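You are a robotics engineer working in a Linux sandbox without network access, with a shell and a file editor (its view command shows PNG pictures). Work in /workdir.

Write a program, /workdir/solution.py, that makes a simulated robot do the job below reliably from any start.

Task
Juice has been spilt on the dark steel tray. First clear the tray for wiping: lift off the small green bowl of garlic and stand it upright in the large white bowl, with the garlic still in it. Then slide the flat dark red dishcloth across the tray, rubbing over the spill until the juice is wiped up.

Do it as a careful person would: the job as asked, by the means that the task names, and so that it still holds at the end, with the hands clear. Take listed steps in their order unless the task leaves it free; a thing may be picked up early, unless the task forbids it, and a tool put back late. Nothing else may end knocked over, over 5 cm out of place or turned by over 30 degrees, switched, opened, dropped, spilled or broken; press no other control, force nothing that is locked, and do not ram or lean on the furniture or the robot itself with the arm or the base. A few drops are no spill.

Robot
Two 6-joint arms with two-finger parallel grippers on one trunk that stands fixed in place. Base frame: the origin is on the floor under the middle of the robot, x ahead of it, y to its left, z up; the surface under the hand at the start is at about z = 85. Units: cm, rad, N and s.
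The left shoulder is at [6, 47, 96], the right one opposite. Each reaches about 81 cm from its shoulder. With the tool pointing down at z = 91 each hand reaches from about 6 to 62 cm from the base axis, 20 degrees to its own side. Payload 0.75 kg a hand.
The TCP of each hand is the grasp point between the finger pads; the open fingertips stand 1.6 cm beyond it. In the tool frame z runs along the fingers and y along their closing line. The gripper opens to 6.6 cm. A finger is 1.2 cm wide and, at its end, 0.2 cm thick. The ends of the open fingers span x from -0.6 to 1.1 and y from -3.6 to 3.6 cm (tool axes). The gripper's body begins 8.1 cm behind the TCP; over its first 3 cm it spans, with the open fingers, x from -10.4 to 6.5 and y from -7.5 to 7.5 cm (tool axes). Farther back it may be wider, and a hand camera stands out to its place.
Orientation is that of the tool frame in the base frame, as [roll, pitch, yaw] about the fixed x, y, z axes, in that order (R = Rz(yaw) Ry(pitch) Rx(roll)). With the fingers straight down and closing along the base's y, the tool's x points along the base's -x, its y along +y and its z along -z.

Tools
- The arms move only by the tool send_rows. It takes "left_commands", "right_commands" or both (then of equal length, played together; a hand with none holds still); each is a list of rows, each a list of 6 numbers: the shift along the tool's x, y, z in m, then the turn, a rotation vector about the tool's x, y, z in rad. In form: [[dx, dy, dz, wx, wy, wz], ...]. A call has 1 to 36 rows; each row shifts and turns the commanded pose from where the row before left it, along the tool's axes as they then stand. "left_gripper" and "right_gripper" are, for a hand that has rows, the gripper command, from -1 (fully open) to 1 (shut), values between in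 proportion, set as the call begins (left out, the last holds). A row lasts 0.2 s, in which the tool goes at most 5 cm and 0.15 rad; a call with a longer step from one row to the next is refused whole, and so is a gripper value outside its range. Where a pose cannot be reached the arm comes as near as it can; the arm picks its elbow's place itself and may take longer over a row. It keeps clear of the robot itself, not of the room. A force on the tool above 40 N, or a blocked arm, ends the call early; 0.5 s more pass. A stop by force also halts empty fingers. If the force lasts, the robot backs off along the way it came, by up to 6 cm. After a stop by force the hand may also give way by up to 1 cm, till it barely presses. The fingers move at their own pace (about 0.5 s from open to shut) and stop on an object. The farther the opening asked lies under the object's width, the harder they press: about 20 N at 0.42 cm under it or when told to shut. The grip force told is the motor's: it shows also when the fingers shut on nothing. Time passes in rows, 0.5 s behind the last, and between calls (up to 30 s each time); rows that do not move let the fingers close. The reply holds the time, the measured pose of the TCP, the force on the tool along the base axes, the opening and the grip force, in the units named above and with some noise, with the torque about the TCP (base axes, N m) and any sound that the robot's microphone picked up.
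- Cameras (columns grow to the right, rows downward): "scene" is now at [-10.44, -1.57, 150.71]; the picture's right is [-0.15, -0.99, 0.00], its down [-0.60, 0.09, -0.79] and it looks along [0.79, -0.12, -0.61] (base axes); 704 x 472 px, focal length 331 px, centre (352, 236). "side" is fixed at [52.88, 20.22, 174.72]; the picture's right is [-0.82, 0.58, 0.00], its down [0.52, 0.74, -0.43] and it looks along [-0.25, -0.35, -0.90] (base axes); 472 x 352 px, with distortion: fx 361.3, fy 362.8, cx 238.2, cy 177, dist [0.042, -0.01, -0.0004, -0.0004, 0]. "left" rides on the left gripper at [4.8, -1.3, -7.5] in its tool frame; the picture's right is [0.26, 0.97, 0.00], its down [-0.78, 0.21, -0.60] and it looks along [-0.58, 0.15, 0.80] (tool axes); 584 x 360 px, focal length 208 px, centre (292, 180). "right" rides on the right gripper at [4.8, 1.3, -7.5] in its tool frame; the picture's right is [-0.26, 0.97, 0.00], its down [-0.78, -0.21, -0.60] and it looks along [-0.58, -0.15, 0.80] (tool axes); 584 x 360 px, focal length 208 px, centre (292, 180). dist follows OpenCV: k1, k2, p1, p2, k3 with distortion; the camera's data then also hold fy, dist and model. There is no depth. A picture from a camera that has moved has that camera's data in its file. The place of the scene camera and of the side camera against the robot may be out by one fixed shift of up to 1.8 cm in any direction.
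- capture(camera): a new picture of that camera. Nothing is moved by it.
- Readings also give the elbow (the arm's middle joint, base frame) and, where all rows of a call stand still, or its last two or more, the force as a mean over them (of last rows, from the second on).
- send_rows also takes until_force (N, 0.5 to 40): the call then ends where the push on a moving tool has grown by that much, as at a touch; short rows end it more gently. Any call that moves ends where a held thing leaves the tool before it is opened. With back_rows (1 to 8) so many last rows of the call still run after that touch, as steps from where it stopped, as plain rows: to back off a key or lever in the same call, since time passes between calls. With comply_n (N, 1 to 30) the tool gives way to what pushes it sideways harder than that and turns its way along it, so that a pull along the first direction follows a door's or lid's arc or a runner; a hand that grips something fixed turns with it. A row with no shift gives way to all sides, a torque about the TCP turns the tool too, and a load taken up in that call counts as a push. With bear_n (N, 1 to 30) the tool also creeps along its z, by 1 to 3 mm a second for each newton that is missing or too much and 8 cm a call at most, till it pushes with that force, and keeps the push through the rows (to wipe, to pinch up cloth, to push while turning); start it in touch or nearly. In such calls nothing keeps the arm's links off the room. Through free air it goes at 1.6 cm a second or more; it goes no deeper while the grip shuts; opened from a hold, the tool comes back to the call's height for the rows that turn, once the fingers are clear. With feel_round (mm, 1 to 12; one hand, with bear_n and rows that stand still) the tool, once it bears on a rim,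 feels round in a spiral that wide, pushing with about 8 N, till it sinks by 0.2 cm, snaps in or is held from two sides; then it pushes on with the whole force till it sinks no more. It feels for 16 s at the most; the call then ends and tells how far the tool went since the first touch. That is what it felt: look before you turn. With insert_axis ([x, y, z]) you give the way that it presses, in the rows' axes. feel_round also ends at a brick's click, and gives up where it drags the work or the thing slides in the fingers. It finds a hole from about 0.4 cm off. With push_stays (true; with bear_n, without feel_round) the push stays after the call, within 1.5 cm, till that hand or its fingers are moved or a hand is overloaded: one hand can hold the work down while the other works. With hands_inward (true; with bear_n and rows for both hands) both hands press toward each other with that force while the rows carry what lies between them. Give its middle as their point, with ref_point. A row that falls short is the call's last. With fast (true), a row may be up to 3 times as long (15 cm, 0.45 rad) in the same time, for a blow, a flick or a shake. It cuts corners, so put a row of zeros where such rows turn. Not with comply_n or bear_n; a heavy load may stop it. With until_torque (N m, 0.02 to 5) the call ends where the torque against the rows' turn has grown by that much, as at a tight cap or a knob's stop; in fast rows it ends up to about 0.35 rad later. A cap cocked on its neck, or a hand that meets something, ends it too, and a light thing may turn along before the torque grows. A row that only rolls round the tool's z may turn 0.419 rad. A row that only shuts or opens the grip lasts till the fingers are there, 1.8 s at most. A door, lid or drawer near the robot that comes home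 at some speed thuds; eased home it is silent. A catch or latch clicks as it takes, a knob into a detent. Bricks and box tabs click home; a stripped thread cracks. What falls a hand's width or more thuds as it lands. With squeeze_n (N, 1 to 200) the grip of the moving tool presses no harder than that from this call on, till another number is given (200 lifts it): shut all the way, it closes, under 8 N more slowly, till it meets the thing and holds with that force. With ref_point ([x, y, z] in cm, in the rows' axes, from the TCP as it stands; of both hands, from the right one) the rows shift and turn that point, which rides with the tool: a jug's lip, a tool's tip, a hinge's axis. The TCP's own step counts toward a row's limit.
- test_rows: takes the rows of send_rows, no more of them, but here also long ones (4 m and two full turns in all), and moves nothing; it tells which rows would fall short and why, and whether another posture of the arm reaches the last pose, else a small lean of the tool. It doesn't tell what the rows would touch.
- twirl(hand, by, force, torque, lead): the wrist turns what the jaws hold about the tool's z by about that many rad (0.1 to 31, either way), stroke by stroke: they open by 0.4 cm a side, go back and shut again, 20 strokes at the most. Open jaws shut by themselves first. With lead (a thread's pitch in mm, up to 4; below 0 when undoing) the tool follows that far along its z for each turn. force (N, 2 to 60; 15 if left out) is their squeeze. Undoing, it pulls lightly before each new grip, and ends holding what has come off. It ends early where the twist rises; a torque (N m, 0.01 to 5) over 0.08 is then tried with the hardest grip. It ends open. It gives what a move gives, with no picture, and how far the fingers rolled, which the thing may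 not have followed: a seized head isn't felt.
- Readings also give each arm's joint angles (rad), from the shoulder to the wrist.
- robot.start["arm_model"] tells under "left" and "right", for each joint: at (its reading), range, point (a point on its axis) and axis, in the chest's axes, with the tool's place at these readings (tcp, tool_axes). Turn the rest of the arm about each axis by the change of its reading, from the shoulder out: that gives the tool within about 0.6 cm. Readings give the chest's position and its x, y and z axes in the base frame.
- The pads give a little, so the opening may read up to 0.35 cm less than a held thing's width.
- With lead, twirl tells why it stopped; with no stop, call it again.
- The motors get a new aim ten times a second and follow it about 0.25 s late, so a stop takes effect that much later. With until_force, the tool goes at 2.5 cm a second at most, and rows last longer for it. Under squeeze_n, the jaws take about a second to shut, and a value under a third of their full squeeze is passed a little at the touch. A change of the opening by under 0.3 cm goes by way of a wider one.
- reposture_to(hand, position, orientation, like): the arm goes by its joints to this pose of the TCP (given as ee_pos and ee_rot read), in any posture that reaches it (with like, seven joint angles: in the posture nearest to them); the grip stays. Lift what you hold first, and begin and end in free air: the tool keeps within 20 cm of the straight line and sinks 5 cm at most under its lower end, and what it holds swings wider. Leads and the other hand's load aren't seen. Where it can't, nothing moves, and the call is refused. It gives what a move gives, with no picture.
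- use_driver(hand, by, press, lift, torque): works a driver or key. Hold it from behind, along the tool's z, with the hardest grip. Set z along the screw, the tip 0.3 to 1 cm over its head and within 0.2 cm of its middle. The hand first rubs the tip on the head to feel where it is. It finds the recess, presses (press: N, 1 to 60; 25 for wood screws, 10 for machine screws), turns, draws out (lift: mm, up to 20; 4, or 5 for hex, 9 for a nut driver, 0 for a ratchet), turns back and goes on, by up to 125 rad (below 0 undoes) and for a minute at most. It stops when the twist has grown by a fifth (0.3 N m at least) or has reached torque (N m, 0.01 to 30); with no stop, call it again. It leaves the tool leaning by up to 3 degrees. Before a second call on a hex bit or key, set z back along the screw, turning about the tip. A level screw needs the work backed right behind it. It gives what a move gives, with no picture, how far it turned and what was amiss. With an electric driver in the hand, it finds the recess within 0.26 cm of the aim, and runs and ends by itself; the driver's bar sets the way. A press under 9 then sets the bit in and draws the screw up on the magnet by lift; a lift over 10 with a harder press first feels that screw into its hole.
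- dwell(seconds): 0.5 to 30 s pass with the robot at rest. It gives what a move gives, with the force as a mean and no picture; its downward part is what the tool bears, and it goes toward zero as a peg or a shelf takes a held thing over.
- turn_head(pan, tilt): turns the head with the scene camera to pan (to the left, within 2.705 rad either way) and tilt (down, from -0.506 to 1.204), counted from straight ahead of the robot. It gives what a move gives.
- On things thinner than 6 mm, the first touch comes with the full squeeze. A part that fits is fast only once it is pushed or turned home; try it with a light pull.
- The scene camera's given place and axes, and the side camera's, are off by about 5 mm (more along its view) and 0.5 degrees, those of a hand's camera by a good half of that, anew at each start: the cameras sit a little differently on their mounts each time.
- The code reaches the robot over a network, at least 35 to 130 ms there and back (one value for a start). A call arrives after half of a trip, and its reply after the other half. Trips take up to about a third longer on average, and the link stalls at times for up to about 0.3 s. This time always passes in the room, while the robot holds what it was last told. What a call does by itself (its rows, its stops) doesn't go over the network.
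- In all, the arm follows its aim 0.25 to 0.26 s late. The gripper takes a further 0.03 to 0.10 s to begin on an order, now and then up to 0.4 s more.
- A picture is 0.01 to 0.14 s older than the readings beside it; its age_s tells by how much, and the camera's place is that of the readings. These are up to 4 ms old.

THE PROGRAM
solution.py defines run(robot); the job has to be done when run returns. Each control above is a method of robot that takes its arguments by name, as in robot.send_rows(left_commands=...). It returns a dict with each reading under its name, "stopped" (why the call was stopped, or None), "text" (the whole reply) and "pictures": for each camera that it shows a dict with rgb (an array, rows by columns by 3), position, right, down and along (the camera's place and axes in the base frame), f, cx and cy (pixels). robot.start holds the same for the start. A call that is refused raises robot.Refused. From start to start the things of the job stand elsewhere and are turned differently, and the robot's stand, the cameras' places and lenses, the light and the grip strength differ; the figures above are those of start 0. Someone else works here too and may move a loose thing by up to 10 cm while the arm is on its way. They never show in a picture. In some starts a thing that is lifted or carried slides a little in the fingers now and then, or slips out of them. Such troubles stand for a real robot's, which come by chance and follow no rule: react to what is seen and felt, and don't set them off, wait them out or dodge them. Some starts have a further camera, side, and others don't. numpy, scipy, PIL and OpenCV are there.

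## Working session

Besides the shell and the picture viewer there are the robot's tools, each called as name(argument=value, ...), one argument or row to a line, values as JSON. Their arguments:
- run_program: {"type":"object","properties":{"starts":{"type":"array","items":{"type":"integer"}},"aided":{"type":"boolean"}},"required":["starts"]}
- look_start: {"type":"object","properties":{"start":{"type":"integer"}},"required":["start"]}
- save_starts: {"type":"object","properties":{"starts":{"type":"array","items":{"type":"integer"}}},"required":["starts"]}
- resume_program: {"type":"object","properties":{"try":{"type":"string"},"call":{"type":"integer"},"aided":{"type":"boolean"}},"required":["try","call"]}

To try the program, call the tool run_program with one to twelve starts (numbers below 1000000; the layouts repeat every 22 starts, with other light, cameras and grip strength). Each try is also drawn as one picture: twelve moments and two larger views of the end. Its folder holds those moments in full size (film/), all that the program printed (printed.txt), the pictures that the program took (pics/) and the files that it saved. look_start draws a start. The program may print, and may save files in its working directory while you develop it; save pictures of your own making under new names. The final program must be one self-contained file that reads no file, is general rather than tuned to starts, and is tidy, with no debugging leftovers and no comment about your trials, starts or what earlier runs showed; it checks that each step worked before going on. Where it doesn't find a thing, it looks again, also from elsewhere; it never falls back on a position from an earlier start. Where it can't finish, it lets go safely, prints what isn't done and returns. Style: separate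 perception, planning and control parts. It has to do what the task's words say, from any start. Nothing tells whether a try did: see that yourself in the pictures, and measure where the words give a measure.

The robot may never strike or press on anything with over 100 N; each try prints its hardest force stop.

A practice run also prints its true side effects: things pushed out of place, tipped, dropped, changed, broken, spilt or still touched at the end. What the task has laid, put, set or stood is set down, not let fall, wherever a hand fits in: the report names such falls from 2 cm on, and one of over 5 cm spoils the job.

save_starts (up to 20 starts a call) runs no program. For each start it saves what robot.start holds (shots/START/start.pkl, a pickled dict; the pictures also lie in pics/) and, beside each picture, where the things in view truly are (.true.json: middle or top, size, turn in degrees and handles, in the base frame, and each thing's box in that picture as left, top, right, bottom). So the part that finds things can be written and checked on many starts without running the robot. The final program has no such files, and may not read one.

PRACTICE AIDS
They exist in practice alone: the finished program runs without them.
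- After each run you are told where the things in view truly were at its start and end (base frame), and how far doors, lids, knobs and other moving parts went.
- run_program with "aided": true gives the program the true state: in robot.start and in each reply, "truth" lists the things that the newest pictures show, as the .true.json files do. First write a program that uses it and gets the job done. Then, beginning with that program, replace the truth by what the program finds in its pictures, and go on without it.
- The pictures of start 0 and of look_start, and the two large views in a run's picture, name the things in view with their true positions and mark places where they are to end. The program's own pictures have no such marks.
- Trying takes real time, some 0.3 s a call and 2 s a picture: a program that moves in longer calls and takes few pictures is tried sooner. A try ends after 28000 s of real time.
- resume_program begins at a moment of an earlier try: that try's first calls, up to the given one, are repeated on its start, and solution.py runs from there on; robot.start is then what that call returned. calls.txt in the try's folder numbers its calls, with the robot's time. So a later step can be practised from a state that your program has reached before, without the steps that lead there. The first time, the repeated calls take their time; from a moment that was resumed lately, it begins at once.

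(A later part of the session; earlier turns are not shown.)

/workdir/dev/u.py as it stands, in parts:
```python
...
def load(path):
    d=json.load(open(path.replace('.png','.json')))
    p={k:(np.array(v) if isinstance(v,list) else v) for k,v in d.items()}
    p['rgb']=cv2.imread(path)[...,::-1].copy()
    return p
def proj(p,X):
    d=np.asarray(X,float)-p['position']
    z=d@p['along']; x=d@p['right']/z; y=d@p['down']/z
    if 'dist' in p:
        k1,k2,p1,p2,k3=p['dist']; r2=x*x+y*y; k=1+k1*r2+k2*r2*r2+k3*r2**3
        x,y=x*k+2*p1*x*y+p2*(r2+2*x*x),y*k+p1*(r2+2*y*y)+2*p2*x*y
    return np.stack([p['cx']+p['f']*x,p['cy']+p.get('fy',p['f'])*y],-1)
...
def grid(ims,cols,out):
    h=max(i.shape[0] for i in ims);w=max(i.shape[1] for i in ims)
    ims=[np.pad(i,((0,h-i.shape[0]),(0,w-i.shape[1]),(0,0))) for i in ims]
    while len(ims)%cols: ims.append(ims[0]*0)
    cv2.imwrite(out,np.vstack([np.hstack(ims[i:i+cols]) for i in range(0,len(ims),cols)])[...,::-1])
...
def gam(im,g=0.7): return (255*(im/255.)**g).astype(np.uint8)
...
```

run_program(
  starts=[0,1,5,6,7,12],
  aided=true,
)

```text
start 0: the program ran to its end; ended at 78 s after 69 calls; force stops 0; side effects: none; picture: runs/017_start0/film.png
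truly, at the start (base frame, cm): green bowl middle [56.5, 5.1, 88.0], turned -90.0 degrees; mince bowl top [41.4, -28.7, 85.7], turned 10.0 degrees; dark red dishcloth middle [41.7, 1.8, 86.0], its own corners [[35.6, 8.3, 85.7], [35.5, -4.2, 85.7], [36.0, -4.5, 86.3], [35.9, 8.0, 86.3]], 52% lying open; large white bowl middle [41.4, -28.7, 89.3], turned 10.0 degrees; cooker power key middle [35.3, 36.4, 91.0], slid to -0.0 (shut 0.0, open 0.2); cooker more key middle [35.3, 39.7, 91.0], slid to -0.0 (shut 0.0, open 0.2); chopper cord middle [57.8, 22.8, 95.5]; dark steel tray middle [50.5, 13.1, 85.8], turned -90.0 degrees; cooker less key middle [35.3, 42.8, 91.0], slid to -0.0 (shut 0.0, open 0.2); brown bowl middle [29.5, -50.5, 87.6], turned -90.0 degrees; steel stock pot middle [55.5, 47.4, 100.5], turned -90.0 degrees; black induction cooker middle [50.7, 47.3, 88.0], turned -90.0 degrees
truly, at the end (base frame, cm): green bowl middle [42.2, -27.9, 88.3], turned -36.0 degrees; mince bowl top [41.4, -28.7, 85.7], turned 10.0 degrees; dark red dishcloth middle [41.7, 1.8, 86.0], its own corners [[35.6, 8.3, 85.7], [35.5, -4.2, 85.7], [36.0, -4.5, 86.3], [35.9, 8.0, 86.3]], 52% lying open; large white bowl middle [41.4, -28.7, 89.3], turned 10.0 degrees; brown bowl middle [29.5, -50.5, 87.6], turned -90.0 degrees; cooker more key middle [35.3, 39.7, 91.0], slid to -0.0 (shut 0.0, open 0.2); cooker less key middle [35.3, 42.8, 91.0], slid to -0.0 (shut 0.0, open 0.2); cooker power key middle [35.3, 36.4, 91.0], slid to -0.0 (shut 0.0, open 0.2); soup spoon middle [36.0, -62.0, 85.9], turned -2.0 degrees; top right drawer unit drawer middle [48.2, -52.5, 72.1], slid to 0.0 (shut 0.0, open 49.5); teal chopper lid middle [33.1, 73.1, 99.2], turned -66.0 degrees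; steel stock pot middle [55.5, 47.4, 100.5], turned -90.0 degrees; black induction cooker middle [50.7, 47.3, 88.0], turned -90.0 degrees; cooker plug middle [75.2, -29.0, 92.8], turned -90.0 degrees; steel chopper bowl middle [33.1, 73.1, 91.6], turned -66.0 degrees; wooden spatula middle [37.0, -71.5, 85.6], turned 2.0 degrees
truly, parts that move: cooker power key slides from 0 (shut) to 2 (open) mm: -0 at the start, -0 to -0 on the way, -0 at the end; cooker more key slides from 0 (shut) to 2 (open) mm: -0 at the start, -0 to -0 on the way, -0 at the end; cooker less key slides from 0 (shut) to 2 (open) mm: -0 at the start, -0 to -0 on the way, -0 at the end; top right drawer unit drawer slides from 0 (shut) to 495 (open) mm: 0 at the start, 0 to 0 on the way, 0 at the end; second right drawer unit drawer slides from 0 (shut) to 495 (open) mm: 0 at the start, 0 to 0 on the way, 0 at the end
bowl done True

start 1: the program ran to its end; ended at 78 s after 68 calls; force stops 0; side effects: none; picture: runs/017_start1/film.png
truly, at the start (base frame, cm): green bowl middle [56.5, 5.1, 88.0], turned -90.0 degrees; mince bowl top [49.5, -24.6, 85.7], turned -61.0 degrees; dark red dishcloth middle [41.7, 1.8, 86.0], its own corners [[35.6, 8.2, 85.7], [35.5, -4.2, 85.7], [36.0, -4.5, 86.3], [35.9, 8.0, 86.3]], 52% lying open; crescent key middle [31.8, 72.4, 117.3], slid to -0.0 (shut 0.0, open 0.3); round middle key middle [33.1, 73.1, 117.3], slid to -0.0 (shut 0.0, open 0.3); pulse key middle [34.4, 73.8, 117.3], slid to -0.0 (shut 0.0, open 0.3); teal chopper motor middle [31.2, 72.1, 108.3], turned -152.0 degrees; teal chopper lid middle [33.1, 73.1, 99.2], turned -66.0 degrees; steel chopper bowl middle [33.1, 73.1, 91.6], turned -66.0 degrees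; white chopper spindle middle [33.1, 73.1, 93.1], turned -90.0 degrees; large white bowl middle [49.5, -24.6, 89.3], turned -61.0 degrees; cooker less key middle [35.3, 42.8, 91.0], slid to -0.0 (shut 0.0, open 0.2); cooker more key middle [35.3, 39.7, 91.0], slid to -0.0 (shut 0.0, open 0.2); steel stock pot middle [55.5, 47.4, 100.5], turned -90.0 degrees; cooker power key middle [35.3, 36.4, 91.0], slid to -0.0 (shut 0.0, open 0.2); dark steel tray middle [50.5, 13.1, 85.8], turned -90.0 degrees
truly, at the end (base frame, cm): green bowl middle [50.2, -23.0, 88.3], turned -105.0 degrees; mince bowl top [49.5, -24.6, 85.7], turned -61.0 degrees; dark red dishcloth middle [41.7, 1.8, 86.0], its own corners [[35.6, 8.2, 85.7], [35.5, -4.2, 85.7], [36.0, -4.5, 86.3], [35.9, 8.0, 86.3]], 52% lying open; large white bowl middle [49.5, -24.6, 89.3], turned -61.0 degrees; cooker more key middle [35.3, 39.7, 91.0], slid to -0.0 (shut 0.0, open 0.2); cooker less key middle [35.3, 42.8, 91.0], slid to -0.0 (shut 0.0, open 0.2); cooker power key middle [35.3, 36.4, 91.0], slid to -0.0 (shut 0.0, open 0.2); brown bowl middle [29.5, -50.5, 87.6], turned -90.0 degrees; cooker plug middle [75.2, -29.0, 92.8], turned -90.0 degrees; crescent key middle [31.8, 72.4, 117.3], slid to -0.0 (shut 0.0, open 0.3); chopper plug middle [75.2, -18.0, 92.8], turned -90.0 degrees; teal chopper motor middle [31.2, 72.1, 108.3], turned -152.0 degrees; round middle key middle [33.1, 73.1, 117.3], slid to -0.0 (shut 0.0, open 0.3); pulse key middle [34.4, 73.8, 117.3], slid to -0.0 (shut 0.0, open 0.3); teal chopper lid middle [33.1, 73.1, 99.2], turned -66.0 degrees; steel stock pot middle [55.5, 47.4, 100.5], turned -90.0 degrees
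truly, parts that move: crescent key slides from 0 (shut) to 3 (open) mm: -0 at the start, -0 to -0 on the way, -0 at the end; round middle key slides from 0 (shut) to 3 (open) mm: -0 at the start, -0 to -0 on the way, -0 at the end; pulse key slides from 0 (shut) to 3 (open) mm: -0 at the start, -0 to -0 on the way, -0 at the end; cooker less key slides from 0 (shut) to 2 (open) mm: -0 at the start, -0 to -0 on the way, -0 at the end; cooker more key slides from 0 (shut) to 2 (open) mm: -0 at the start, -0 to -0 on the way, -0 at the end; cooker power key slides from 0 (shut) to 2 (open) mm: -0 at the start, -0 to -0 on the way, -0 at the end; top right drawer unit drawer slides from 0 (shut) to 495 (open) mm: 0 at the start, 0 to 0 on the way, 0 at the end
bowl done True

start 5: the program ran to its end; ended at 77 s after 69 calls; force stops 0; side effects: spilled 4 ml or g; something was spilt; picture: runs/017_start5/film.png
truly, at the start (base frame, cm): green bowl middle [56.5, 5.1, 88.0], turned -90.0 degrees; mince bowl top [46.1, -29.6, 85.7], turned -73.0 degrees; dark red dishcloth middle [41.7, 1.8, 86.0], its own corners [[35.6, 8.2, 85.7], [35.5, -4.2, 85.7], [36.0, -4.5, 86.3], [35.9, 8.0, 86.3]], 52% lying open; crescent key middle [31.8, 72.4, 117.3], slid to -0.0 (shut 0.0, open 0.3); round middle key middle [33.1, 73.1, 117.3], slid to -0.0 (shut 0.0, open 0.3); pulse key middle [34.4, 73.8, 117.3], slid to -0.0 (shut 0.0, open 0.3); teal chopper motor middle [31.2, 72.1, 108.3], turned -152.0 degrees; teal chopper lid middle [33.1, 73.1, 99.2], turned -66.0 degrees; steel chopper bowl middle [33.1, 73.1, 91.6], turned -66.0 degrees; white chopper spindle middle [33.1, 73.1, 93.1], turned -90.0 degrees; large white bowl middle [46.1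, -29.6, 89.3], turned -73.0 degrees; cooker less key middle [35.3, 42.8, 91.0], slid to -0.0 (shut 0.0, open 0.2); cooker more key middle [35.3, 39.7, 91.0], slid to -0.0 (shut 0.0, open 0.2); steel stock pot middle [55.5, 47.4, 100.5], turned -90.0 degrees; cooker power key middle [35.3, 36.4, 91.0], slid to -0.0 (shut 0.0, open 0.2); black induction cooker middle [50.7, 47.3, 88.0], turned -90.0 degrees
truly, at the end (base frame, cm): green bowl middle [47.0, -28.5, 88.3], turned -91.0 degrees; mince bowl top [46.0, -29.7, 85.7], turned -71.0 degrees; dark red dishcloth middle [41.7, 1.8, 86.0], its own corners [[35.6, 8.2, 85.7], [35.5, -4.2, 85.7], [36.0, -4.5, 86.3], [35.9, 8.0, 86.3]], 52% lying open; large white bowl middle [46.0, -29.7, 89.3], turned -71.0 degrees; brown bowl middle [29.5, -50.5, 87.6], turned -90.0 degrees; cooker more key middle [35.3, 39.7, 91.0], slid to -0.0 (shut 0.0, open 0.2); cooker less key middle [35.3, 42.8, 91.0], slid to -0.0 (shut 0.0, open 0.2); cooker power key middle [35.3, 36.4, 91.0], slid to -0.0 (shut 0.0, open 0.2); soup spoon middle [36.0, -62.0, 85.9], turned -2.0 degrees; crescent key middle [31.8, 72.4, 117.3], slid to -0.0 (shut 0.0, open 0.3); teal chopper motor middle [31.2, 72.1, 108.3], turned -152.0 degrees; round middle key middle [33.1, 73.1, 117.3], slid to -0.0 (shut 0.0, open 0.3); top right drawer unit drawer middle [48.2, -52.5, 72.1], slid to 0.0 (shut 0.0, open 49.5); pulse key middle [34.4, 73.8, 117.3], slid to -0.0 (shut 0.0, open 0.3); cooker plug middle [75.2, -29.0, 92.8], turned -90.0 degrees; teal chopper lid middle [33.1, 73.1, 99.2], turned -66.0 degrees
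truly, parts that move: crescent key slides from 0 (shut) to 3 (open) mm: -0 at the start, -0 to -0 on the way, -0 at the end; round middle key slides from 0 (shut) to 3 (open) mm: -0 at the start, -0 to -0 on the way, -0 at the end; pulse key slides from 0 (shut) to 3 (open) mm: -0 at the start, -0 to -0 on the way, -0 at the end; cooker less key slides from 0 (shut) to 2 (open) mm: -0 at the start, -0 to -0 on the way, -0 at the end; cooker more key slides from 0 (shut) to 2 (open) mm: -0 at the start, -0 to -0 on the way, -0 at the end; cooker power key slides from 0 (shut) to 2 (open) mm: -0 at the start, -0 to -0 on the way, -0 at the end; top right drawer unit drawer slides from 0 (shut) to 495 (open) mm: 0 at the start, 0 to 0 on the way, 0 at the end
bowl done True

start 6: the program ran to its end; ended at 80 s after 68 calls; force stops 0; side effects: spilled 7 ml or g; something was spilt; picture: runs/017_start6/film.png
truly, at the start (base frame, cm): green bowl middle [56.5, 5.1, 88.0], turned -90.0 degrees; mince bowl top [43.1, -26.7, 85.7], turned 172.0 degrees; dark red dishcloth middle [41.7, 1.8, 86.0], its own corners [[35.6, 8.3, 85.7], [35.5, -4.2, 85.7], [36.0, -4.5, 86.3], [35.9, 8.0, 86.3]], 52% lying open; cooker power key middle [35.3, 36.4, 91.0], slid to -0.0 (shut 0.0, open 0.2); dark steel tray middle [50.5, 13.1, 85.8], turned -90.0 degrees; cooker more key middle [35.3, 39.7, 91.0], slid to -0.0 (shut 0.0, open 0.2); large white bowl middle [43.1, -26.7, 89.3], turned 172.0 degrees; chopper cord middle [57.8, 22.8, 95.5]; cooker less key middle [35.3, 42.8, 91.0], slid to -0.0 (shut 0.0, open 0.2)
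truly, at the end (base frame, cm): green bowl middle [44.7, -26.7, 88.5], turned -16.0 degrees; mince bowl top [43.1, -26.7, 85.7], turned 172.0 degrees; dark red dishcloth middle [41.7, 1.8, 86.0], its own corners [[35.6, 8.3, 85.7], [35.5, -4.2, 85.7], [36.0, -4.5, 86.3], [35.9, 8.0, 86.3]], 52% lying open; large white bowl middle [43.1, -26.7, 89.3], turned 172.0 degrees; brown bowl middle [29.5, -50.5, 87.6], turned -90.0 degrees; cooker more key middle [35.3, 39.7, 91.0], slid to -0.0 (shut 0.0, open 0.2); cooker less key middle [35.3, 42.8, 91.0], slid to -0.0 (shut 0.0, open 0.2); cooker power key middle [35.3, 36.4, 91.0], slid to -0.0 (shut 0.0, open 0.2); soup spoon middle [36.0, -62.0, 85.9], turned -2.0 degrees; teal chopper lid middle [33.1, 73.1, 99.2], turned -66.0 degrees; steel stock pot middle [55.5, 47.4, 100.5], turned -90.0 degrees; top right drawer unit drawer middle [48.2, -52.5, 72.1], slid to 0.0 (shut 0.0, open 49.5); cooker plug middle [75.2, -29.0, 92.8], turned -90.0 degrees; black induction cooker middle [50.7, 47.3, 88.0], turned -90.0 degrees; chopper plug middle [75.2, -18.0, 92.8], turned -90.0 degrees; steel chopper bowl middle [33.1, 73.1, 91.6], turned -66.0 degrees
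truly, parts that move: cooker power key slides from 0 (shut) to 2 (open) mm: -0 at the start, -0 to -0 on the way, -0 at the end; cooker more key slides from 0 (shut) to 2 (open) mm: -0 at the start, -0 to -0 on the way, -0 at the end; cooker less key slides from 0 (shut) to 2 (open) mm: -0 at the start, -0 to -0 on the way, -0 at the end; top right drawer unit drawer slides from 0 (shut) to 495 (open) mm: 0 at the start, 0 to 0 on the way, 0 at the end
bowl done True

start 7: the program ran to its end; ended at 131 s after 138 calls; force stops 0; side effects: garlic bowl was dropped, not set down; green bowl was let fall 8 cm into its place; picture: runs/017_start7/film.png
truly, at the start (base frame, cm): green bowl middle [56.5, 5.1, 88.0], turned -90.0 degrees; mince bowl top [36.3, -25.3, 85.7], turned 176.0 degrees; dark red dishcloth middle [41.7, 1.8, 86.0], its own corners [[35.6, 8.2, 85.7], [35.5, -4.2, 85.7], [36.0, -4.5, 86.3], [35.9, 8.0, 86.3]], 52% lying open; crescent key middle [31.8, 72.4, 117.3], slid to -0.0 (shut 0.0, open 0.3); round middle key middle [33.1, 73.1, 117.3], slid to -0.0 (shut 0.0, open 0.3); pulse key middle [34.4, 73.8, 117.3], slid to -0.0 (shut 0.0, open 0.3); teal chopper motor middle [31.2, 72.1, 108.3], turned -152.0 degrees; teal chopper lid middle [33.1, 73.1, 99.2], turned -66.0 degrees; large white bowl middle [36.3, -25.3, 89.3], turned 176.0 degrees; steel chopper bowl middle [33.1, 73.1, 91.6], turned -66.0 degrees; white chopper spindle middle [33.1, 73.1, 93.1], turned -90.0 degrees; cooker less key middle [35.3, 42.8, 91.0], slid to -0.0 (shut 0.0, open 0.2); cooker more key middle [35.3, 39.7, 91.0], slid to -0.0 (shut 0.0, open 0.2); steel stock pot middle [55.5, 47.4, 100.5], turned -90.0 degrees; cooker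 power key middle [35.3, 36.4, 91.0], slid to -0.0 (shut 0.0, open 0.2); dark steel tray middle [50.5, 13.1, 85.8], turned -90.0 degrees
truly, at the end (base frame, cm): green bowl middle [35.9, -23.5, 88.3], turned -69.0 degrees; mince bowl top [36.4, -25.6, 85.7], turned -179.0 degrees; dark red dishcloth middle [41.7, 1.8, 86.0], its own corners [[35.6, 8.2, 85.7], [35.5, -4.2, 85.7], [36.0, -4.5, 86.3], [35.9, 8.0, 86.3]], 52% lying open; cooker more key middle [35.3, 39.7, 91.0], slid to -0.0 (shut 0.0, open 0.2); cooker less key middle [35.3, 42.8, 91.0], slid to -0.0 (shut 0.0, open 0.2); cooker power key middle [35.3, 36.4, 91.0], slid to -0.0 (shut 0.0, open 0.2); brown bowl middle [29.5, -50.5, 87.6], turned -90.0 degrees; large white bowl middle [36.4, -25.6, 89.3], turned -179.0 degrees; crescent key middle [31.8, 72.4, 117.3], slid to -0.0 (shut 0.0, open 0.3); teal chopper motor middle [31.2, 72.1, 108.3], turned -152.0 degrees; round middle key middle [33.1, 73.1, 117.3], slid to -0.0 (shut 0.0, open 0.3); pulse key middle [34.4, 73.8, 117.3], slid to -0.0 (shut 0.0, open 0.3); teal chopper lid middle [33.1, 73.1, 99.2], turned -66.0 degrees; steel stock pot middle [55.5, 47.4, 100.5], turned -90.0 degrees; black induction cooker middle [50.7, 47.3, 88.0], turned -90.0 degrees; soup spoon middle [36.0, -62.0, 85.9], turned -2.0 degrees
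truly, parts that move: crescent key slides from 0 (shut) to 3 (open) mm: -0 at the start, -0 to -0 on the way, -0 at the end; round middle key slides from 0 (shut) to 3 (open) mm: -0 at the start, -0 to -0 on the way, -0 at the end; pulse key slides from 0 (shut) to 3 (open) mm: -0 at the start, -0 to -0 on the way, -0 at the end; cooker less key slides from 0 (shut) to 2 (open) mm: -0 at the start, -0 to -0 on the way, -0 at the end; cooker more key slides from 0 (shut) to 2 (open) mm: -0 at the start, -0 to -0 on the way, -0 at the end; cooker power key slides from 0 (shut) to 2 (open) mm: -0 at the start, -0 to -0 on the way, -0 at the end; top right drawer unit drawer slides from 0 (shut) to 495 (open) mm: 0 at the start, 0 to 0 on the way, 0 at the end
<run_path>.Setback: the green bowl is not to be seen

start 12: the program ran to its end; ended at 76 s after 68 calls; force stops 0; side effects: garlic bowl was dropped, not set down; green bowl was let fall 7 cm into its place; picture: runs/017_start12/film.png
truly, at the start (base frame, cm): green bowl middle [56.5, 5.1, 88.0], turned -90.0 degrees; mince bowl top [45.7, -22.1, 85.7], turned -149.0 degrees; dark red dishcloth middle [41.7, 1.8, 86.0], its own corners [[35.6, 8.2, 85.7], [35.5, -4.2, 85.7], [36.0, -4.5, 86.3], [35.9, 8.0, 86.3]], 52% lying open; crescent key middle [31.8, 72.4, 117.3], slid to -0.0 (shut 0.0, open 0.3); round middle key middle [33.1, 73.1, 117.3], slid to -0.0 (shut 0.0, open 0.3); pulse key middle [34.4, 73.8, 117.3], slid to -0.0 (shut 0.0, open 0.3); teal chopper motor middle [31.2, 72.1, 108.3], turned -152.0 degrees; teal chopper lid middle [33.1, 73.1, 99.2], turned -66.0 degrees; steel chopper bowl middle [33.1, 73.1, 91.6], turned -66.0 degrees; white chopper spindle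 middle [33.1, 73.1, 93.1], turned -90.0 degrees; large white bowl middle [45.7, -22.1, 89.3], turned -149.0 degrees; cooker less key middle [35.3, 42.8, 91.0], slid to -0.0 (shut 0.0, open 0.2); cooker more key middle [35.3, 39.7, 91.0], slid to -0.0 (shut 0.0, open 0.2); steel stock pot middle [55.5, 47.4, 100.5], turned -90.0 degrees; cooker power key middle [35.3, 36.4, 91.0], slid to -0.0 (shut 0.0, open 0.2); dark steel tray middle [50.5, 13.1, 85.8], turned -90.0 degrees
truly, at the end (base frame, cm): green bowl middle [46.2, -21.7, 88.3], turned -48.0 degrees; mince bowl top [45.2, -22.2, 85.7], turned -154.0 degrees; dark red dishcloth middle [41.7, 1.8, 86.0], its own corners [[35.6, 8.2, 85.7], [35.5, -4.2, 85.7], [36.0, -4.5, 86.3], [35.9, 8.0, 86.3]], 52% lying open; large white bowl middle [45.2, -22.2, 89.3], turned -154.0 degrees; cooker more key middle [35.3, 39.7, 91.0], slid to -0.0 (shut 0.0, open 0.2); cooker less key middle [35.3, 42.8, 91.0], slid to -0.0 (shut 0.0, open 0.2); cooker power key middle [35.3, 36.4, 91.0], slid to -0.0 (shut 0.0, open 0.2); brown bowl middle [29.5, -50.5, 87.6], turned -90.0 degrees; crescent key middle [31.8, 72.4, 117.3], slid to -0.0 (shut 0.0, open 0.3); teal chopper motor middle [31.2, 72.1, 108.3], turned -152.0 degrees; round middle key middle [33.1, 73.1, 117.3], slid to -0.0 (shut 0.0, open 0.3); pulse key middle [34.4, 73.8, 117.3], slid to -0.0 (shut 0.0, open 0.3); cooker plug middle [75.2, -29.0, 92.8], turned -90.0 degrees; chopper plug middle [75.2, -18.0, 92.8], turned -90.0 degrees; teal chopper lid middle [33.1, 73.1, 99.2], turned -66.0 degrees; steel stock pot middle [55.5, 47.4, 100.5], turned -90.0 degrees
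truly, parts that move: crescent key slides from 0 (shut) to 3 (open) mm: -0 at the start, -0 to -0 on the way, -0 at the end; round middle key slides from 0 (shut) to 3 (open) mm: -0 at the start, -0 to -0 on the way, -0 at the end; pulse key slides from 0 (shut) to 3 (open) mm: -0 at the start, -0 to -0 on the way, -0 at the end; cooker less key slides from 0 (shut) to 2 (open) mm: -0 at the start, -0 to -0 on the way, -0 at the end; cooker more key slides from 0 (shut) to 2 (open) mm: -0 at the start, -0 to -0 on the way, -0 at the end; cooker power key slides from 0 (shut) to 2 (open) mm: -0 at the start, -0 to -0 on the way, -0 at the end; top right drawer unit drawer slides from 0 (shut) to 495 (open) mm: 0 at the start, 0 to 0 on the way, 0 at the end
bowl done True
```

```bash
cd /workdir; for s in 12 6; do echo == $s; awk '/let go for/{f=1} f' runs/017_start$s/log.txt | cut -c1-150 | grep -v " r 1 t"; done; echo == 7;  awk '/let go for/{f=1} f' runs/017_start7/log.txt | cut -c1-150 | grep -v " r 1 t" | head -50
```

```text
== 12
27 r 10 t 32.6 [43.53, -19.35, 101.09] F [9.4, 7.6, -1.4] w 0.0 25.8 q4 1.508 let go for practice
Looking afresh: the right arm's move ended early (let go for practice).
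28 capture right G[47.0, -17.6, 89.5] tilt 37 yaw -96.0
29 r 2 t 33.6 [43.53, -19.36, 101.11] F [4.0, 4.4, -3.0] w 1.69 0.1 q4 1.508 
30 capture right
31 r 11 t 36.5 [20.63, -39.97, 113.24] F [6.1, 4.3, 7.8] w 1.69 0.1 q4 1.881 
32 capture scene
33 capture side
 * scene Rim[ 47.34 -19.    90.7 ] n[-0.21 -0.57  0.8 ] s0.59 Rim[ 45.7 -21.3  93.6] n[0. 0. 1.] s0.39
 * right relay None
34 r 21 t 42.0 [39.9, -18.62, 101.89] F [2.7, 1.2, 7.1] w 3.29 0.0 q4 1.703 
35 capture right
 * look Rim[ 45.52 -18.47  91.48] n[-0.16 -0.59  0.79] s0.91 lean 19.87
 * shift [-0.85  0.67  0.  ]
 * garlic 0.30
 * pinch -60.00 0.50 1.50 strain 0.84
36 r 7 t 44.2 [40.06, -16.96, 95.02] F [2.3, 1.6, 7.2] w 2.2 0.0 q4 1.808 
37 capture right
 * look Rim[ 45.97 -18.79  91.41] n[-0.16 -0.58  0.8 ] s0.57 lean 19.69
38 r 4 t 45.6 [41.39, -16.47, 91.05] F [-6.6, -7.2, 3.5] w 2.18 0.1 q4 1.815 
39 capture right G[46.8, -17.7, 89.6] tilt 36 yaw -100.0 W[45.2, -22.1, 89.4] tilt 2 yaw -154.0
 * look Rim[ 45.94 -18.98  91.49] n[-0.23 -0.54  0.81] s0.42 lean 19.42
 * pinch error [ 0.07 -0.13  0.37]
40 r 2 t 46.9 [41.54, -16.48, 90.97] F [-0.5, -2.2, 5.5] w 2.0 0.1 q4 1.815 
47 r 6 t 55.5 [39.77, -17.93, 94.16] F [7.6, 7.0, -7.4] w 0.38 33.2 q4 1.822 
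48 capture right G[44.9, -19.4, 92.3] tilt 36 yaw -110.0 W[45.2, -22.2, 89.3] tilt 0 yaw -154.0
 * held Rim[-0.19  5.09  0.32] n[-0.29  0.23 -0.93] s0.40 base Rim[ 44.08 -20.65  94.27] n[-0.16 -0.57  0.8 ] s0.40 tilt 36.43
 * overlap 2.62 swing 0.10
49 r 12 t 58.6 [40.85, -20.8, 100.51] F [-6.5, -7.0, -5.9] w 0.36 33.0 q4 1.614 
50 capture right G[45.3, -17.9, 99.0] tilt 1 yaw -45.0
 * held Rim[-0.15  5.12  0.36] n[-0.29  0.23 -0.93] s0.47 base Rim[ 44.91 -17.75 101.29] n[0.02 0.01 1.  ] s0.47 tilt 1.50
51 capture scene
 * shift [-0.44  0.36  0.  ]
 * sight Rim[ 44.76 -22.02  93.6 ] n[0. 0. 1.] s0.31
52 r 3 t 60.0 [41.39, -24.12, 101.62] F [12.9, 12.7, 2.2] w 0.38 33.3 q4 1.63 
53 capture right G[46.0, -21.5, 100.0] tilt 3 yaw -49.0
 * held Rim[-0.2   5.1   0.35] n[-0.29  0.24 -0.93] s0.47 base Rim[ 45.65 -21.38 102.31] n[0.04 0.02 1.  ] s0.47 tilt 2.80
54 capture scene
 * shift [-0.54  0.28  0.  ]
 * sight Rim[ 44.56 -22.3   93.6 ] n[0. 0. 1.] s0.37
55 r 4 t 61.5 [41.11, -24.39, 96.23] F [3.4, 2.0, 4.5] w 0.38 33.1 q4 1.803 
56 capture right G[45.7, -21.7, 94.7] tilt 0 yaw -48.0
 * held Rim[-0.16  5.11  0.42] n[-0.29  0.24 -0.93] s0.46 base Rim[ 45.38 -21.66  97.03] n[0.01 0.   1.  ] s0.46 tilt 0.80
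57 r 7 t 63.6 [41.41, -24.39, 92.11] F [1.4, 2.4, 5.0] w 0.38 33.6 q4 1.873 
58 capture right G[46.0, -21.6, 90.6] tilt 0 yaw -48.0
 * held Rim[-0.13  5.11  0.33] n[-0.29  0.24 -0.93] s0.46 base Rim[ 45.62 -21.61  92.99] n[0.01 0.   1.  ] s0.46 tilt 0.68
59 r 12 t 66.5 [41.62, -24.36, 89.75] F [-0.2, -2.3, -1.4] w 0.36 32.6 q4 1.908 stopped in row 12 (right hand): the force on the tool changed by as mu
60 capture right G[46.3, -21.6, 88.4] tilt 1 yaw -48.0
61 r 2 t 67.6 [41.32, -24.51, 89.66] F [-5.1, -5.0, -3.7] w 1.46 0.1 q4 1.908 
62 capture right G[46.3, -21.6, 88.3] tilt 0 yaw -48.0
63 r 9 t 70.0 [39.46, -23.94, 98.67] F [-0.7, -0.2, -8.3] w 1.46 0.1 q4 1.759 
64 r 10 t 72.6 [21.44, -39.76, 113.7] F [6.9, 4.2, 7.3] w 1.46 0.1 q4 1.833 
65 capture scene G[46.2, -21.7, 88.3] tilt 0 yaw -48.0
66 capture side
 * scene Rim[ 45.64 -21.46  90.7 ] n[ 0. -0.  1.] s0.74 Rim[ 44.2 -21.9  93.6] n[0. 0. 1.] s0.45
 * right relay None
67 r 11 t 75.8 [38.19, -26.3, 100.88] F [2.5, 0.5, 7.6] w 1.85 0.1 q4 1.906 
68 capture right
 * look Rim[ 45.97 -21.74  91.09] n[0.01 0.   1.  ] s0.78 lean 18.99
 * shift [ 0.14 -0.13  0.  ]
 * garlic 0.46
bowl done True
== 6
27 r 13 t 33.2 [42.04, -21.54, 101.19] F [8.5, 5.3, -1.5] w 0.0 24.2 q4 1.503 let go for practice
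Looking afresh: the right arm's move ended early (let go for practice).
28 capture right G[43.5, -22.1, 89.5] tilt 36 yaw -75.0
29 r 2 t 34.6 [42.04, -21.54, 101.21] F [11.7, 7.5, 2.0] w 1.7 0.0 q4 1.504 
30 capture right
31 r 11 t 37.8 [20.61, -39.96, 113.48] F [7.7, 4.8, 7.1] w 1.7 0.1 q4 1.871 
32 capture scene
33 capture side
 * scene Rim[ 43.34 -24.15  90.7 ] n[ 0.1 -0.6  0.8] s0.33 Rim[ 42.  -26.7  93.6] n[0. 0. 1.] s0.39
 * right relay None
34 r 20 t 43.3 [37.29, -24.96, 103.65] F [0.6, -0.9, 5.7] w 2.0 0.0 q4 1.78 
35 capture right
 * look Rim[ 43.91 -23.53  91.91] n[ 0.02 -0.58  0.81] s0.70 lean 15.47
 * shift [ 0.6  -0.75  0.  ]
 * garlic 0.26
 * pinch -60.00 0.00 2.60 strain 0.63
36 r 7 t 45.6 [38.05, -22.79, 95.82] F [0.8, 0.6, 6.9] w 3.0 0.0 q4 2.14 
37 capture right
 * look Rim[ 43.68 -23.26  91.8 ] n[ 0.01 -0.58  0.81] s0.64 lean 31.76
38 r 4 t 47.3 [39.15, -21.01, 92.29] F [2.0, -1.3, 6.7] w 2.99 0.1 q4 2.147 
39 capture right
 * look Rim[ 43.63 -23.17  91.82] n[ 0.01 -0.58  0.82] s0.47 lean 32.02
 * pinch error [-0.11 -0.35 -0.01]
40 r 2 t 48.7 [39.1, -21.03, 92.12] F [-0.5, -1.3, 3.2] w 1.58 0.0 q4 2.149 
47 r 6 t 57.2 [38.47, -23.16, 95.39] F [1.2, 1.7, -10.9] w 0.31 30.0 q4 2.119 
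48 capture right G[43.2, -24.4, 92.5] tilt 21 yaw -69.0
 * held Rim[0.47 5.19 0.82] n[ 0.25  0.25 -0.93] s0.40 base Rim[ 43.42 -24.99  95.15] n[ 0.05 -0.35  0.94] s0.40 tilt 20.69
 * overlap 2.33 swing 0.27
49 r 12 t 60.4 [38.89, -26.24, 101.03] F [-12.8, -5.0, -6.7] w 0.29 29.3 q4 1.819 
50 capture right G[43.6, -23.5, 98.9] tilt 2 yaw -15.0
 * held Rim[0.44 5.26 0.72] n[ 0.26  0.27 -0.93] s0.42 base Rim[ 43.2  -23.19 101.73] n[0.03 0.02 1.  ] s0.42 tilt 1.73
51 capture scene
 * shift [-0.68 -0.31  0.  ]
 * sight Rim[ 42.48 -26.63  93.6 ] n[0. 0. 1.] s0.33
52 r 3 t 62.0 [38.73, -28.81, 101.76] F [15.9, 5.5, 2.0] w 0.29 29.8 q4 1.845 
53 capture right G[43.5, -26.3, 99.5] tilt 2 yaw -18.0
 * held Rim[0.43 5.16 0.75] n[ 0.25  0.27 -0.93] s0.45 base Rim[ 43.13 -26.04 102.36] n[0.05 0.   1.  ] s0.45 tilt 2.63
54 capture scene
 * shift [-0.59 -0.33  0.  ]
 * sight Rim[ 42.67 -26.65  93.6 ] n[0. 0. 1.] s0.35
55 r 4 t 63.8 [39.25, -28.94, 96.36] F [0.3, 0.0, 4.3] w 0.29 29.9 q4 1.988 
56 capture right G[44.2, -26.5, 94.3] tilt 2 yaw -19.0
 * held Rim[0.46 5.21 0.77] n[ 0.25  0.27 -0.93] s0.42 base Rim[ 43.68 -26.17  97.15] n[0. 0. 1.] s0.42 tilt 0.10
57 r 7 t 66.0 [39.27, -28.69, 92.07] F [1.4, -1.1, 5.6] w 0.29 29.6 q4 2.066 
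58 capture right G[44.2, -26.3, 90.0] tilt 2 yaw -19.0
 * held Rim[0.37 5.12 0.61] n[ 0.23  0.28 -0.93] s0.42 base Rim[ 43.65 -26.1   92.96] n[ 0.02 -0.01  1.  ] s0.42 tilt 1.41
59 r 12 t 68.9 [39.78, -28.51, 90.29] F [-0.8, -0.5, -1.8] w 0.29 30.4 q4 2.093 stopped in row 10 (right hand): the force on the tool changed by as mu
60 capture right G[44.8, -26.2, 88.5] tilt 3 yaw -19.0
61 r 2 t 70.2 [39.67, -28.55, 90.29] F [3.9, 1.5, -0.5] w 1.58 0.1 q4 2.093 
62 capture right G[44.9, -26.7, 88.5] tilt 3 yaw -16.0
63 r 9 t 72.9 [38.99, -30.32, 98.98] F [1.4, 1.7, -8.3] w 1.58 0.1 q4 1.953 
64 r 11 t 75.7 [21.1, -39.92, 113.2] F [6.4, 2.3, 1.8] w 1.58 0.1 q4 1.862 
65 capture scene G[44.7, -26.7, 88.5] tilt 3 yaw -16.0
66 capture side
 * scene Rim[ 45.23 -26.68  90.7 ] n[ 0. -0.  1.] s0.51 Rim[ 42.3 -26.1  93.6] n[0. 0. 1.] s0.41
 * right relay None
67 r 12 t 79.3 [37.22, -30.86, 100.94] F [0.3, -1.3, 6.4] w 1.9 0.0 q4 2.021 
68 capture right G[44.7, -26.7, 88.5] tilt 2 yaw -16.0
 * look Rim[ 44.39 -26.28  91.01] n[ 0.05 -0.02  1.  ] s0.68 lean 19.00
 * shift [-1.  -0.1  0. ]
 * garlic 0.53
bowl done True
== 7
27 r 14 t 33.1 [35.58, -22.35, 101.09] F [8.8, 7.5, 1.1] w 0.0 15.4 q4 1.843 let go for practice
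Looking afresh: the right arm's move ended early (let go for practice).
28 capture right G[37.8, -21.1, 89.3] tilt 25 yaw -78.0
29 r 2 t 34.3 [35.57, -22.35, 101.09] F [9.2, 7.5, 1.4] w 1.7 0.0 q4 1.843 
30 capture right
31 r 9 t 37.0 [20.68, -39.86, 113.31] F [7.5, 3.9, 6.3] w 1.7 0.1 q4 1.873 
32 capture scene
33 capture side
 * scene Rim[ 37.23 -22.12  90.7 ] n[-0.23 -0.33  0.92] s0.64 Rim[ 35.  -25.3  93.6] n[0. 0. 1.] s0.33
 * right relay None
34 r 17 t 41.8 [28.73, -22.36, 100.31] F [0.3, 1.1, 5.4] w 3.81 0.2 q4 2.084 
35 capture right
 * look Rim[ 37.64 -20.62  92.27] n[-0.21 -0.43  0.88] s0.68 lean 18.50
 * shift [-0.52  2.48  0.  ]
 * garlic 0.47
 * pinch 120.00 0.00 1.50 strain 0.65
36 r 30 t 48.5 [44.0, -27.86, 101.9] F [1.4, -1.5, 6.3] w 1.89 0.0 q4 1.583 
37 capture right
 * look Rim[ 37.74 -23.3   89.79] n[-0.21 -0.25  0.94] s0.61 lean 32.58
38 r 8 t 50.8 [42.93, -26.42, 93.17] F [1.8, -0.5, 5.7] w 1.89 0.0 q4 1.744 
39 capture right
 * look Rim[ 37.31 -22.61  90.43] n[-0.24 -0.25  0.94] s0.55 lean 22.89
40 r 4 t 52.3 [42.28, -24.52, 90.33] F [0.6, -1.4, 10.1] w 1.85 0.1 q4 1.808 
41 capture right G[36.6, -21.5, 89.3] tilt 26 yaw -67.0 W[36.4, -25.6, 89.3] tilt 0 yaw -179.0
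 * look None lean 22.08
Looking afresh: the green bowl is no longer where it was.
42 r 9 t 54.7 [42.35, -26.31, 97.57] F [0.2, 0.6, -9.2] w 1.89 0.1 q4 1.662 
43 r 17 t 58.7 [20.83, -39.83, 113.11] F [9.4, 3.0, 7.7] w 1.89 0.0 q4 1.876 
44 capture scene G[36.4, -21.7, 89.1] tilt 17 yaw -70.0 W[36.4, -25.7, 89.3] tilt 0 yaw -179.0
45 capture side
 * scene Rim[ 37.99 -21.55  90.7 ] n[ 0.03 -0.25  0.97] s0.49 Rim[ 36.9 -24.5  93.6] n[0. 0. 1.] s0.35
 * right relay None
46 r 10 t 62.1 [34.8, -25.44, 100.83] F [1.2, -0.1, 5.0] w 4.59 0.2 q4 1.747 
47 capture right
 * look Rim[ 36.59 -22.37  91.38] n[ 0.02 -0.26  0.96] s0.78 lean 0.00
 * shift [-1.25  1.33  0.  ]
 * garlic 0.47
 * pinch 0.00 0.50 1.50 strain 0.57
48 r 7 t 64.3 [30.75, -27.73, 101.28] F [1.2, -1.3, 6.2] w 2.59 0.0 q4 2.072 
49 capture right
 * look Rim[ 36.43 -22.25  91.31] n[ 0.03 -0.29  0.96] s0.82 lean 15.09
50 r 7 t 66.4 [32.13, -25.89, 93.22] F [1.7, -0.4, 7.4] w 2.59 0.1 q4 2.201 
51 capture right
 * look Rim[ 36.17 -22.04  91.44] n[ 0.04 -0.3   0.95] s0.52 lean 15.63
52 r 4 t 67.8 [32.02, -24.7, 89.8] F [3.0, 0.3, 7.5] w 2.63 0.1 q4 2.243 
53 capture right G[36.1, -21.8, 89.1] tilt 18 yaw -70.0
 * look Rim[ 35.46 -21.88  91.57] n[-0.05 -0.3   0.95] s0.31 lean 15.83
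 * pinch error [ 0.27 -0.55  0.29]
54 r 2 t 68.9 [31.95, -24.61, 89.67] F [-2.3, -2.7, 4.4] w 2.41 0.3 q4 2.244 
61 r 6 t 81.2 [31.31, -26.81, 93.09] F [1.3, 2.4, -6.7] w 0.44 21.5 q4 2.211 
```

```bash
cd /workdir; awk '/let go for/{f=1} f' runs/017_start7/log.txt | cut -c1-150 | grep -v " r 1 t" | sed -n 51,90p; python3 - <<'E'
import sys;sys.path.insert(0,'/workdir/dev')
from u import *
ims=[]
for s in (7,6,12,5):
    fs=sorted(glob.glob(f'runs/017_start{s}/pics/*_right.png'));ims.append(gam(load(fs[-1])['rgb'],0.8))
for s,k in ((7,-5),(5,-1)):
    fs=sorted(glob.glob(f'runs/017_start{s}/pics/*_scene.png'));p=load(fs[k]);c=proj(p,[40,-22,90]).astype(int)
    ims.append(cv2.resize(p['rgb'][c[1]-60:c[1]+60,c[0]-97:c[0]+97],None,fx=3,fy=3,interpolation=cv2.INTER_CUBIC))
grid(ims,2,'viz/a.png')
E
```

```text
62 capture right G[35.6, -23.6, 89.4] tilt 8 yaw -70.0 W[36.4, -25.6, 89.3] tilt 0 yaw -179.0
 * held Rim[0.23 5.13 2.34] n[ 0.07  0.34 -0.94] s0.47 base Rim[ 35.57 -23.27  92.  ] n[0.14 0.01 0.99] s0.47 tilt 8.01
 * overlap 1.11 swing 0.17
Looking afresh: the green bowl has slid in the fingers.
63 r 10 t 82.7 [31.69, -26.84, 93.02] F [3.1, 4.6, -0.3] w 0.44 22.5 q4 2.217 stopped in row 5 (right hand): the force on the tool changed by as much 
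64 r 10 t 84.7 [31.62, -26.87, 91.97] F [-5.8, -2.9, -5.4] w 0.44 21.8 q4 2.244 stopped in row 7 (right hand): the force on the tool changed by as muc
65 capture right G[36.1, -23.5, 88.6] tilt 5 yaw -70.0
66 r 2 t 85.9 [31.63, -26.9, 91.97] F [-1.1, -1.9, -2.8] w 1.85 0.1 q4 2.244 
67 capture right G[35.9, -23.5, 88.3] tilt 0 yaw -69.0
68 r 7 t 88.0 [31.02, -27.77, 99.37] F [1.7, 2.1, -8.3] w 1.85 0.0 q4 2.098 
69 r 9 t 90.3 [21.14, -39.85, 112.76] F [1.7, 2.8, -8.1] w 1.85 0.0 q4 1.876 
70 capture scene
71 capture side
72 capture scene
74 capture scene
76 capture scene
78 capture scene
Looking afresh: the green bowl is not to be seen.
80 capture scene
81 capture side
82 capture scene
84 capture scene
86 capture scene
88 capture scene
Looking afresh: the green bowl is not to be seen.
90 capture scene
91 capture side
92 capture scene
94 capture scene
96 capture scene
98 capture scene
Looking afresh: the green bowl is not to be seen.
100 capture scene
101 capture side
102 capture scene
104 capture scene
106 capture scene
108 capture scene
Looking afresh: the green bowl is not to be seen.
110 capture scene
```

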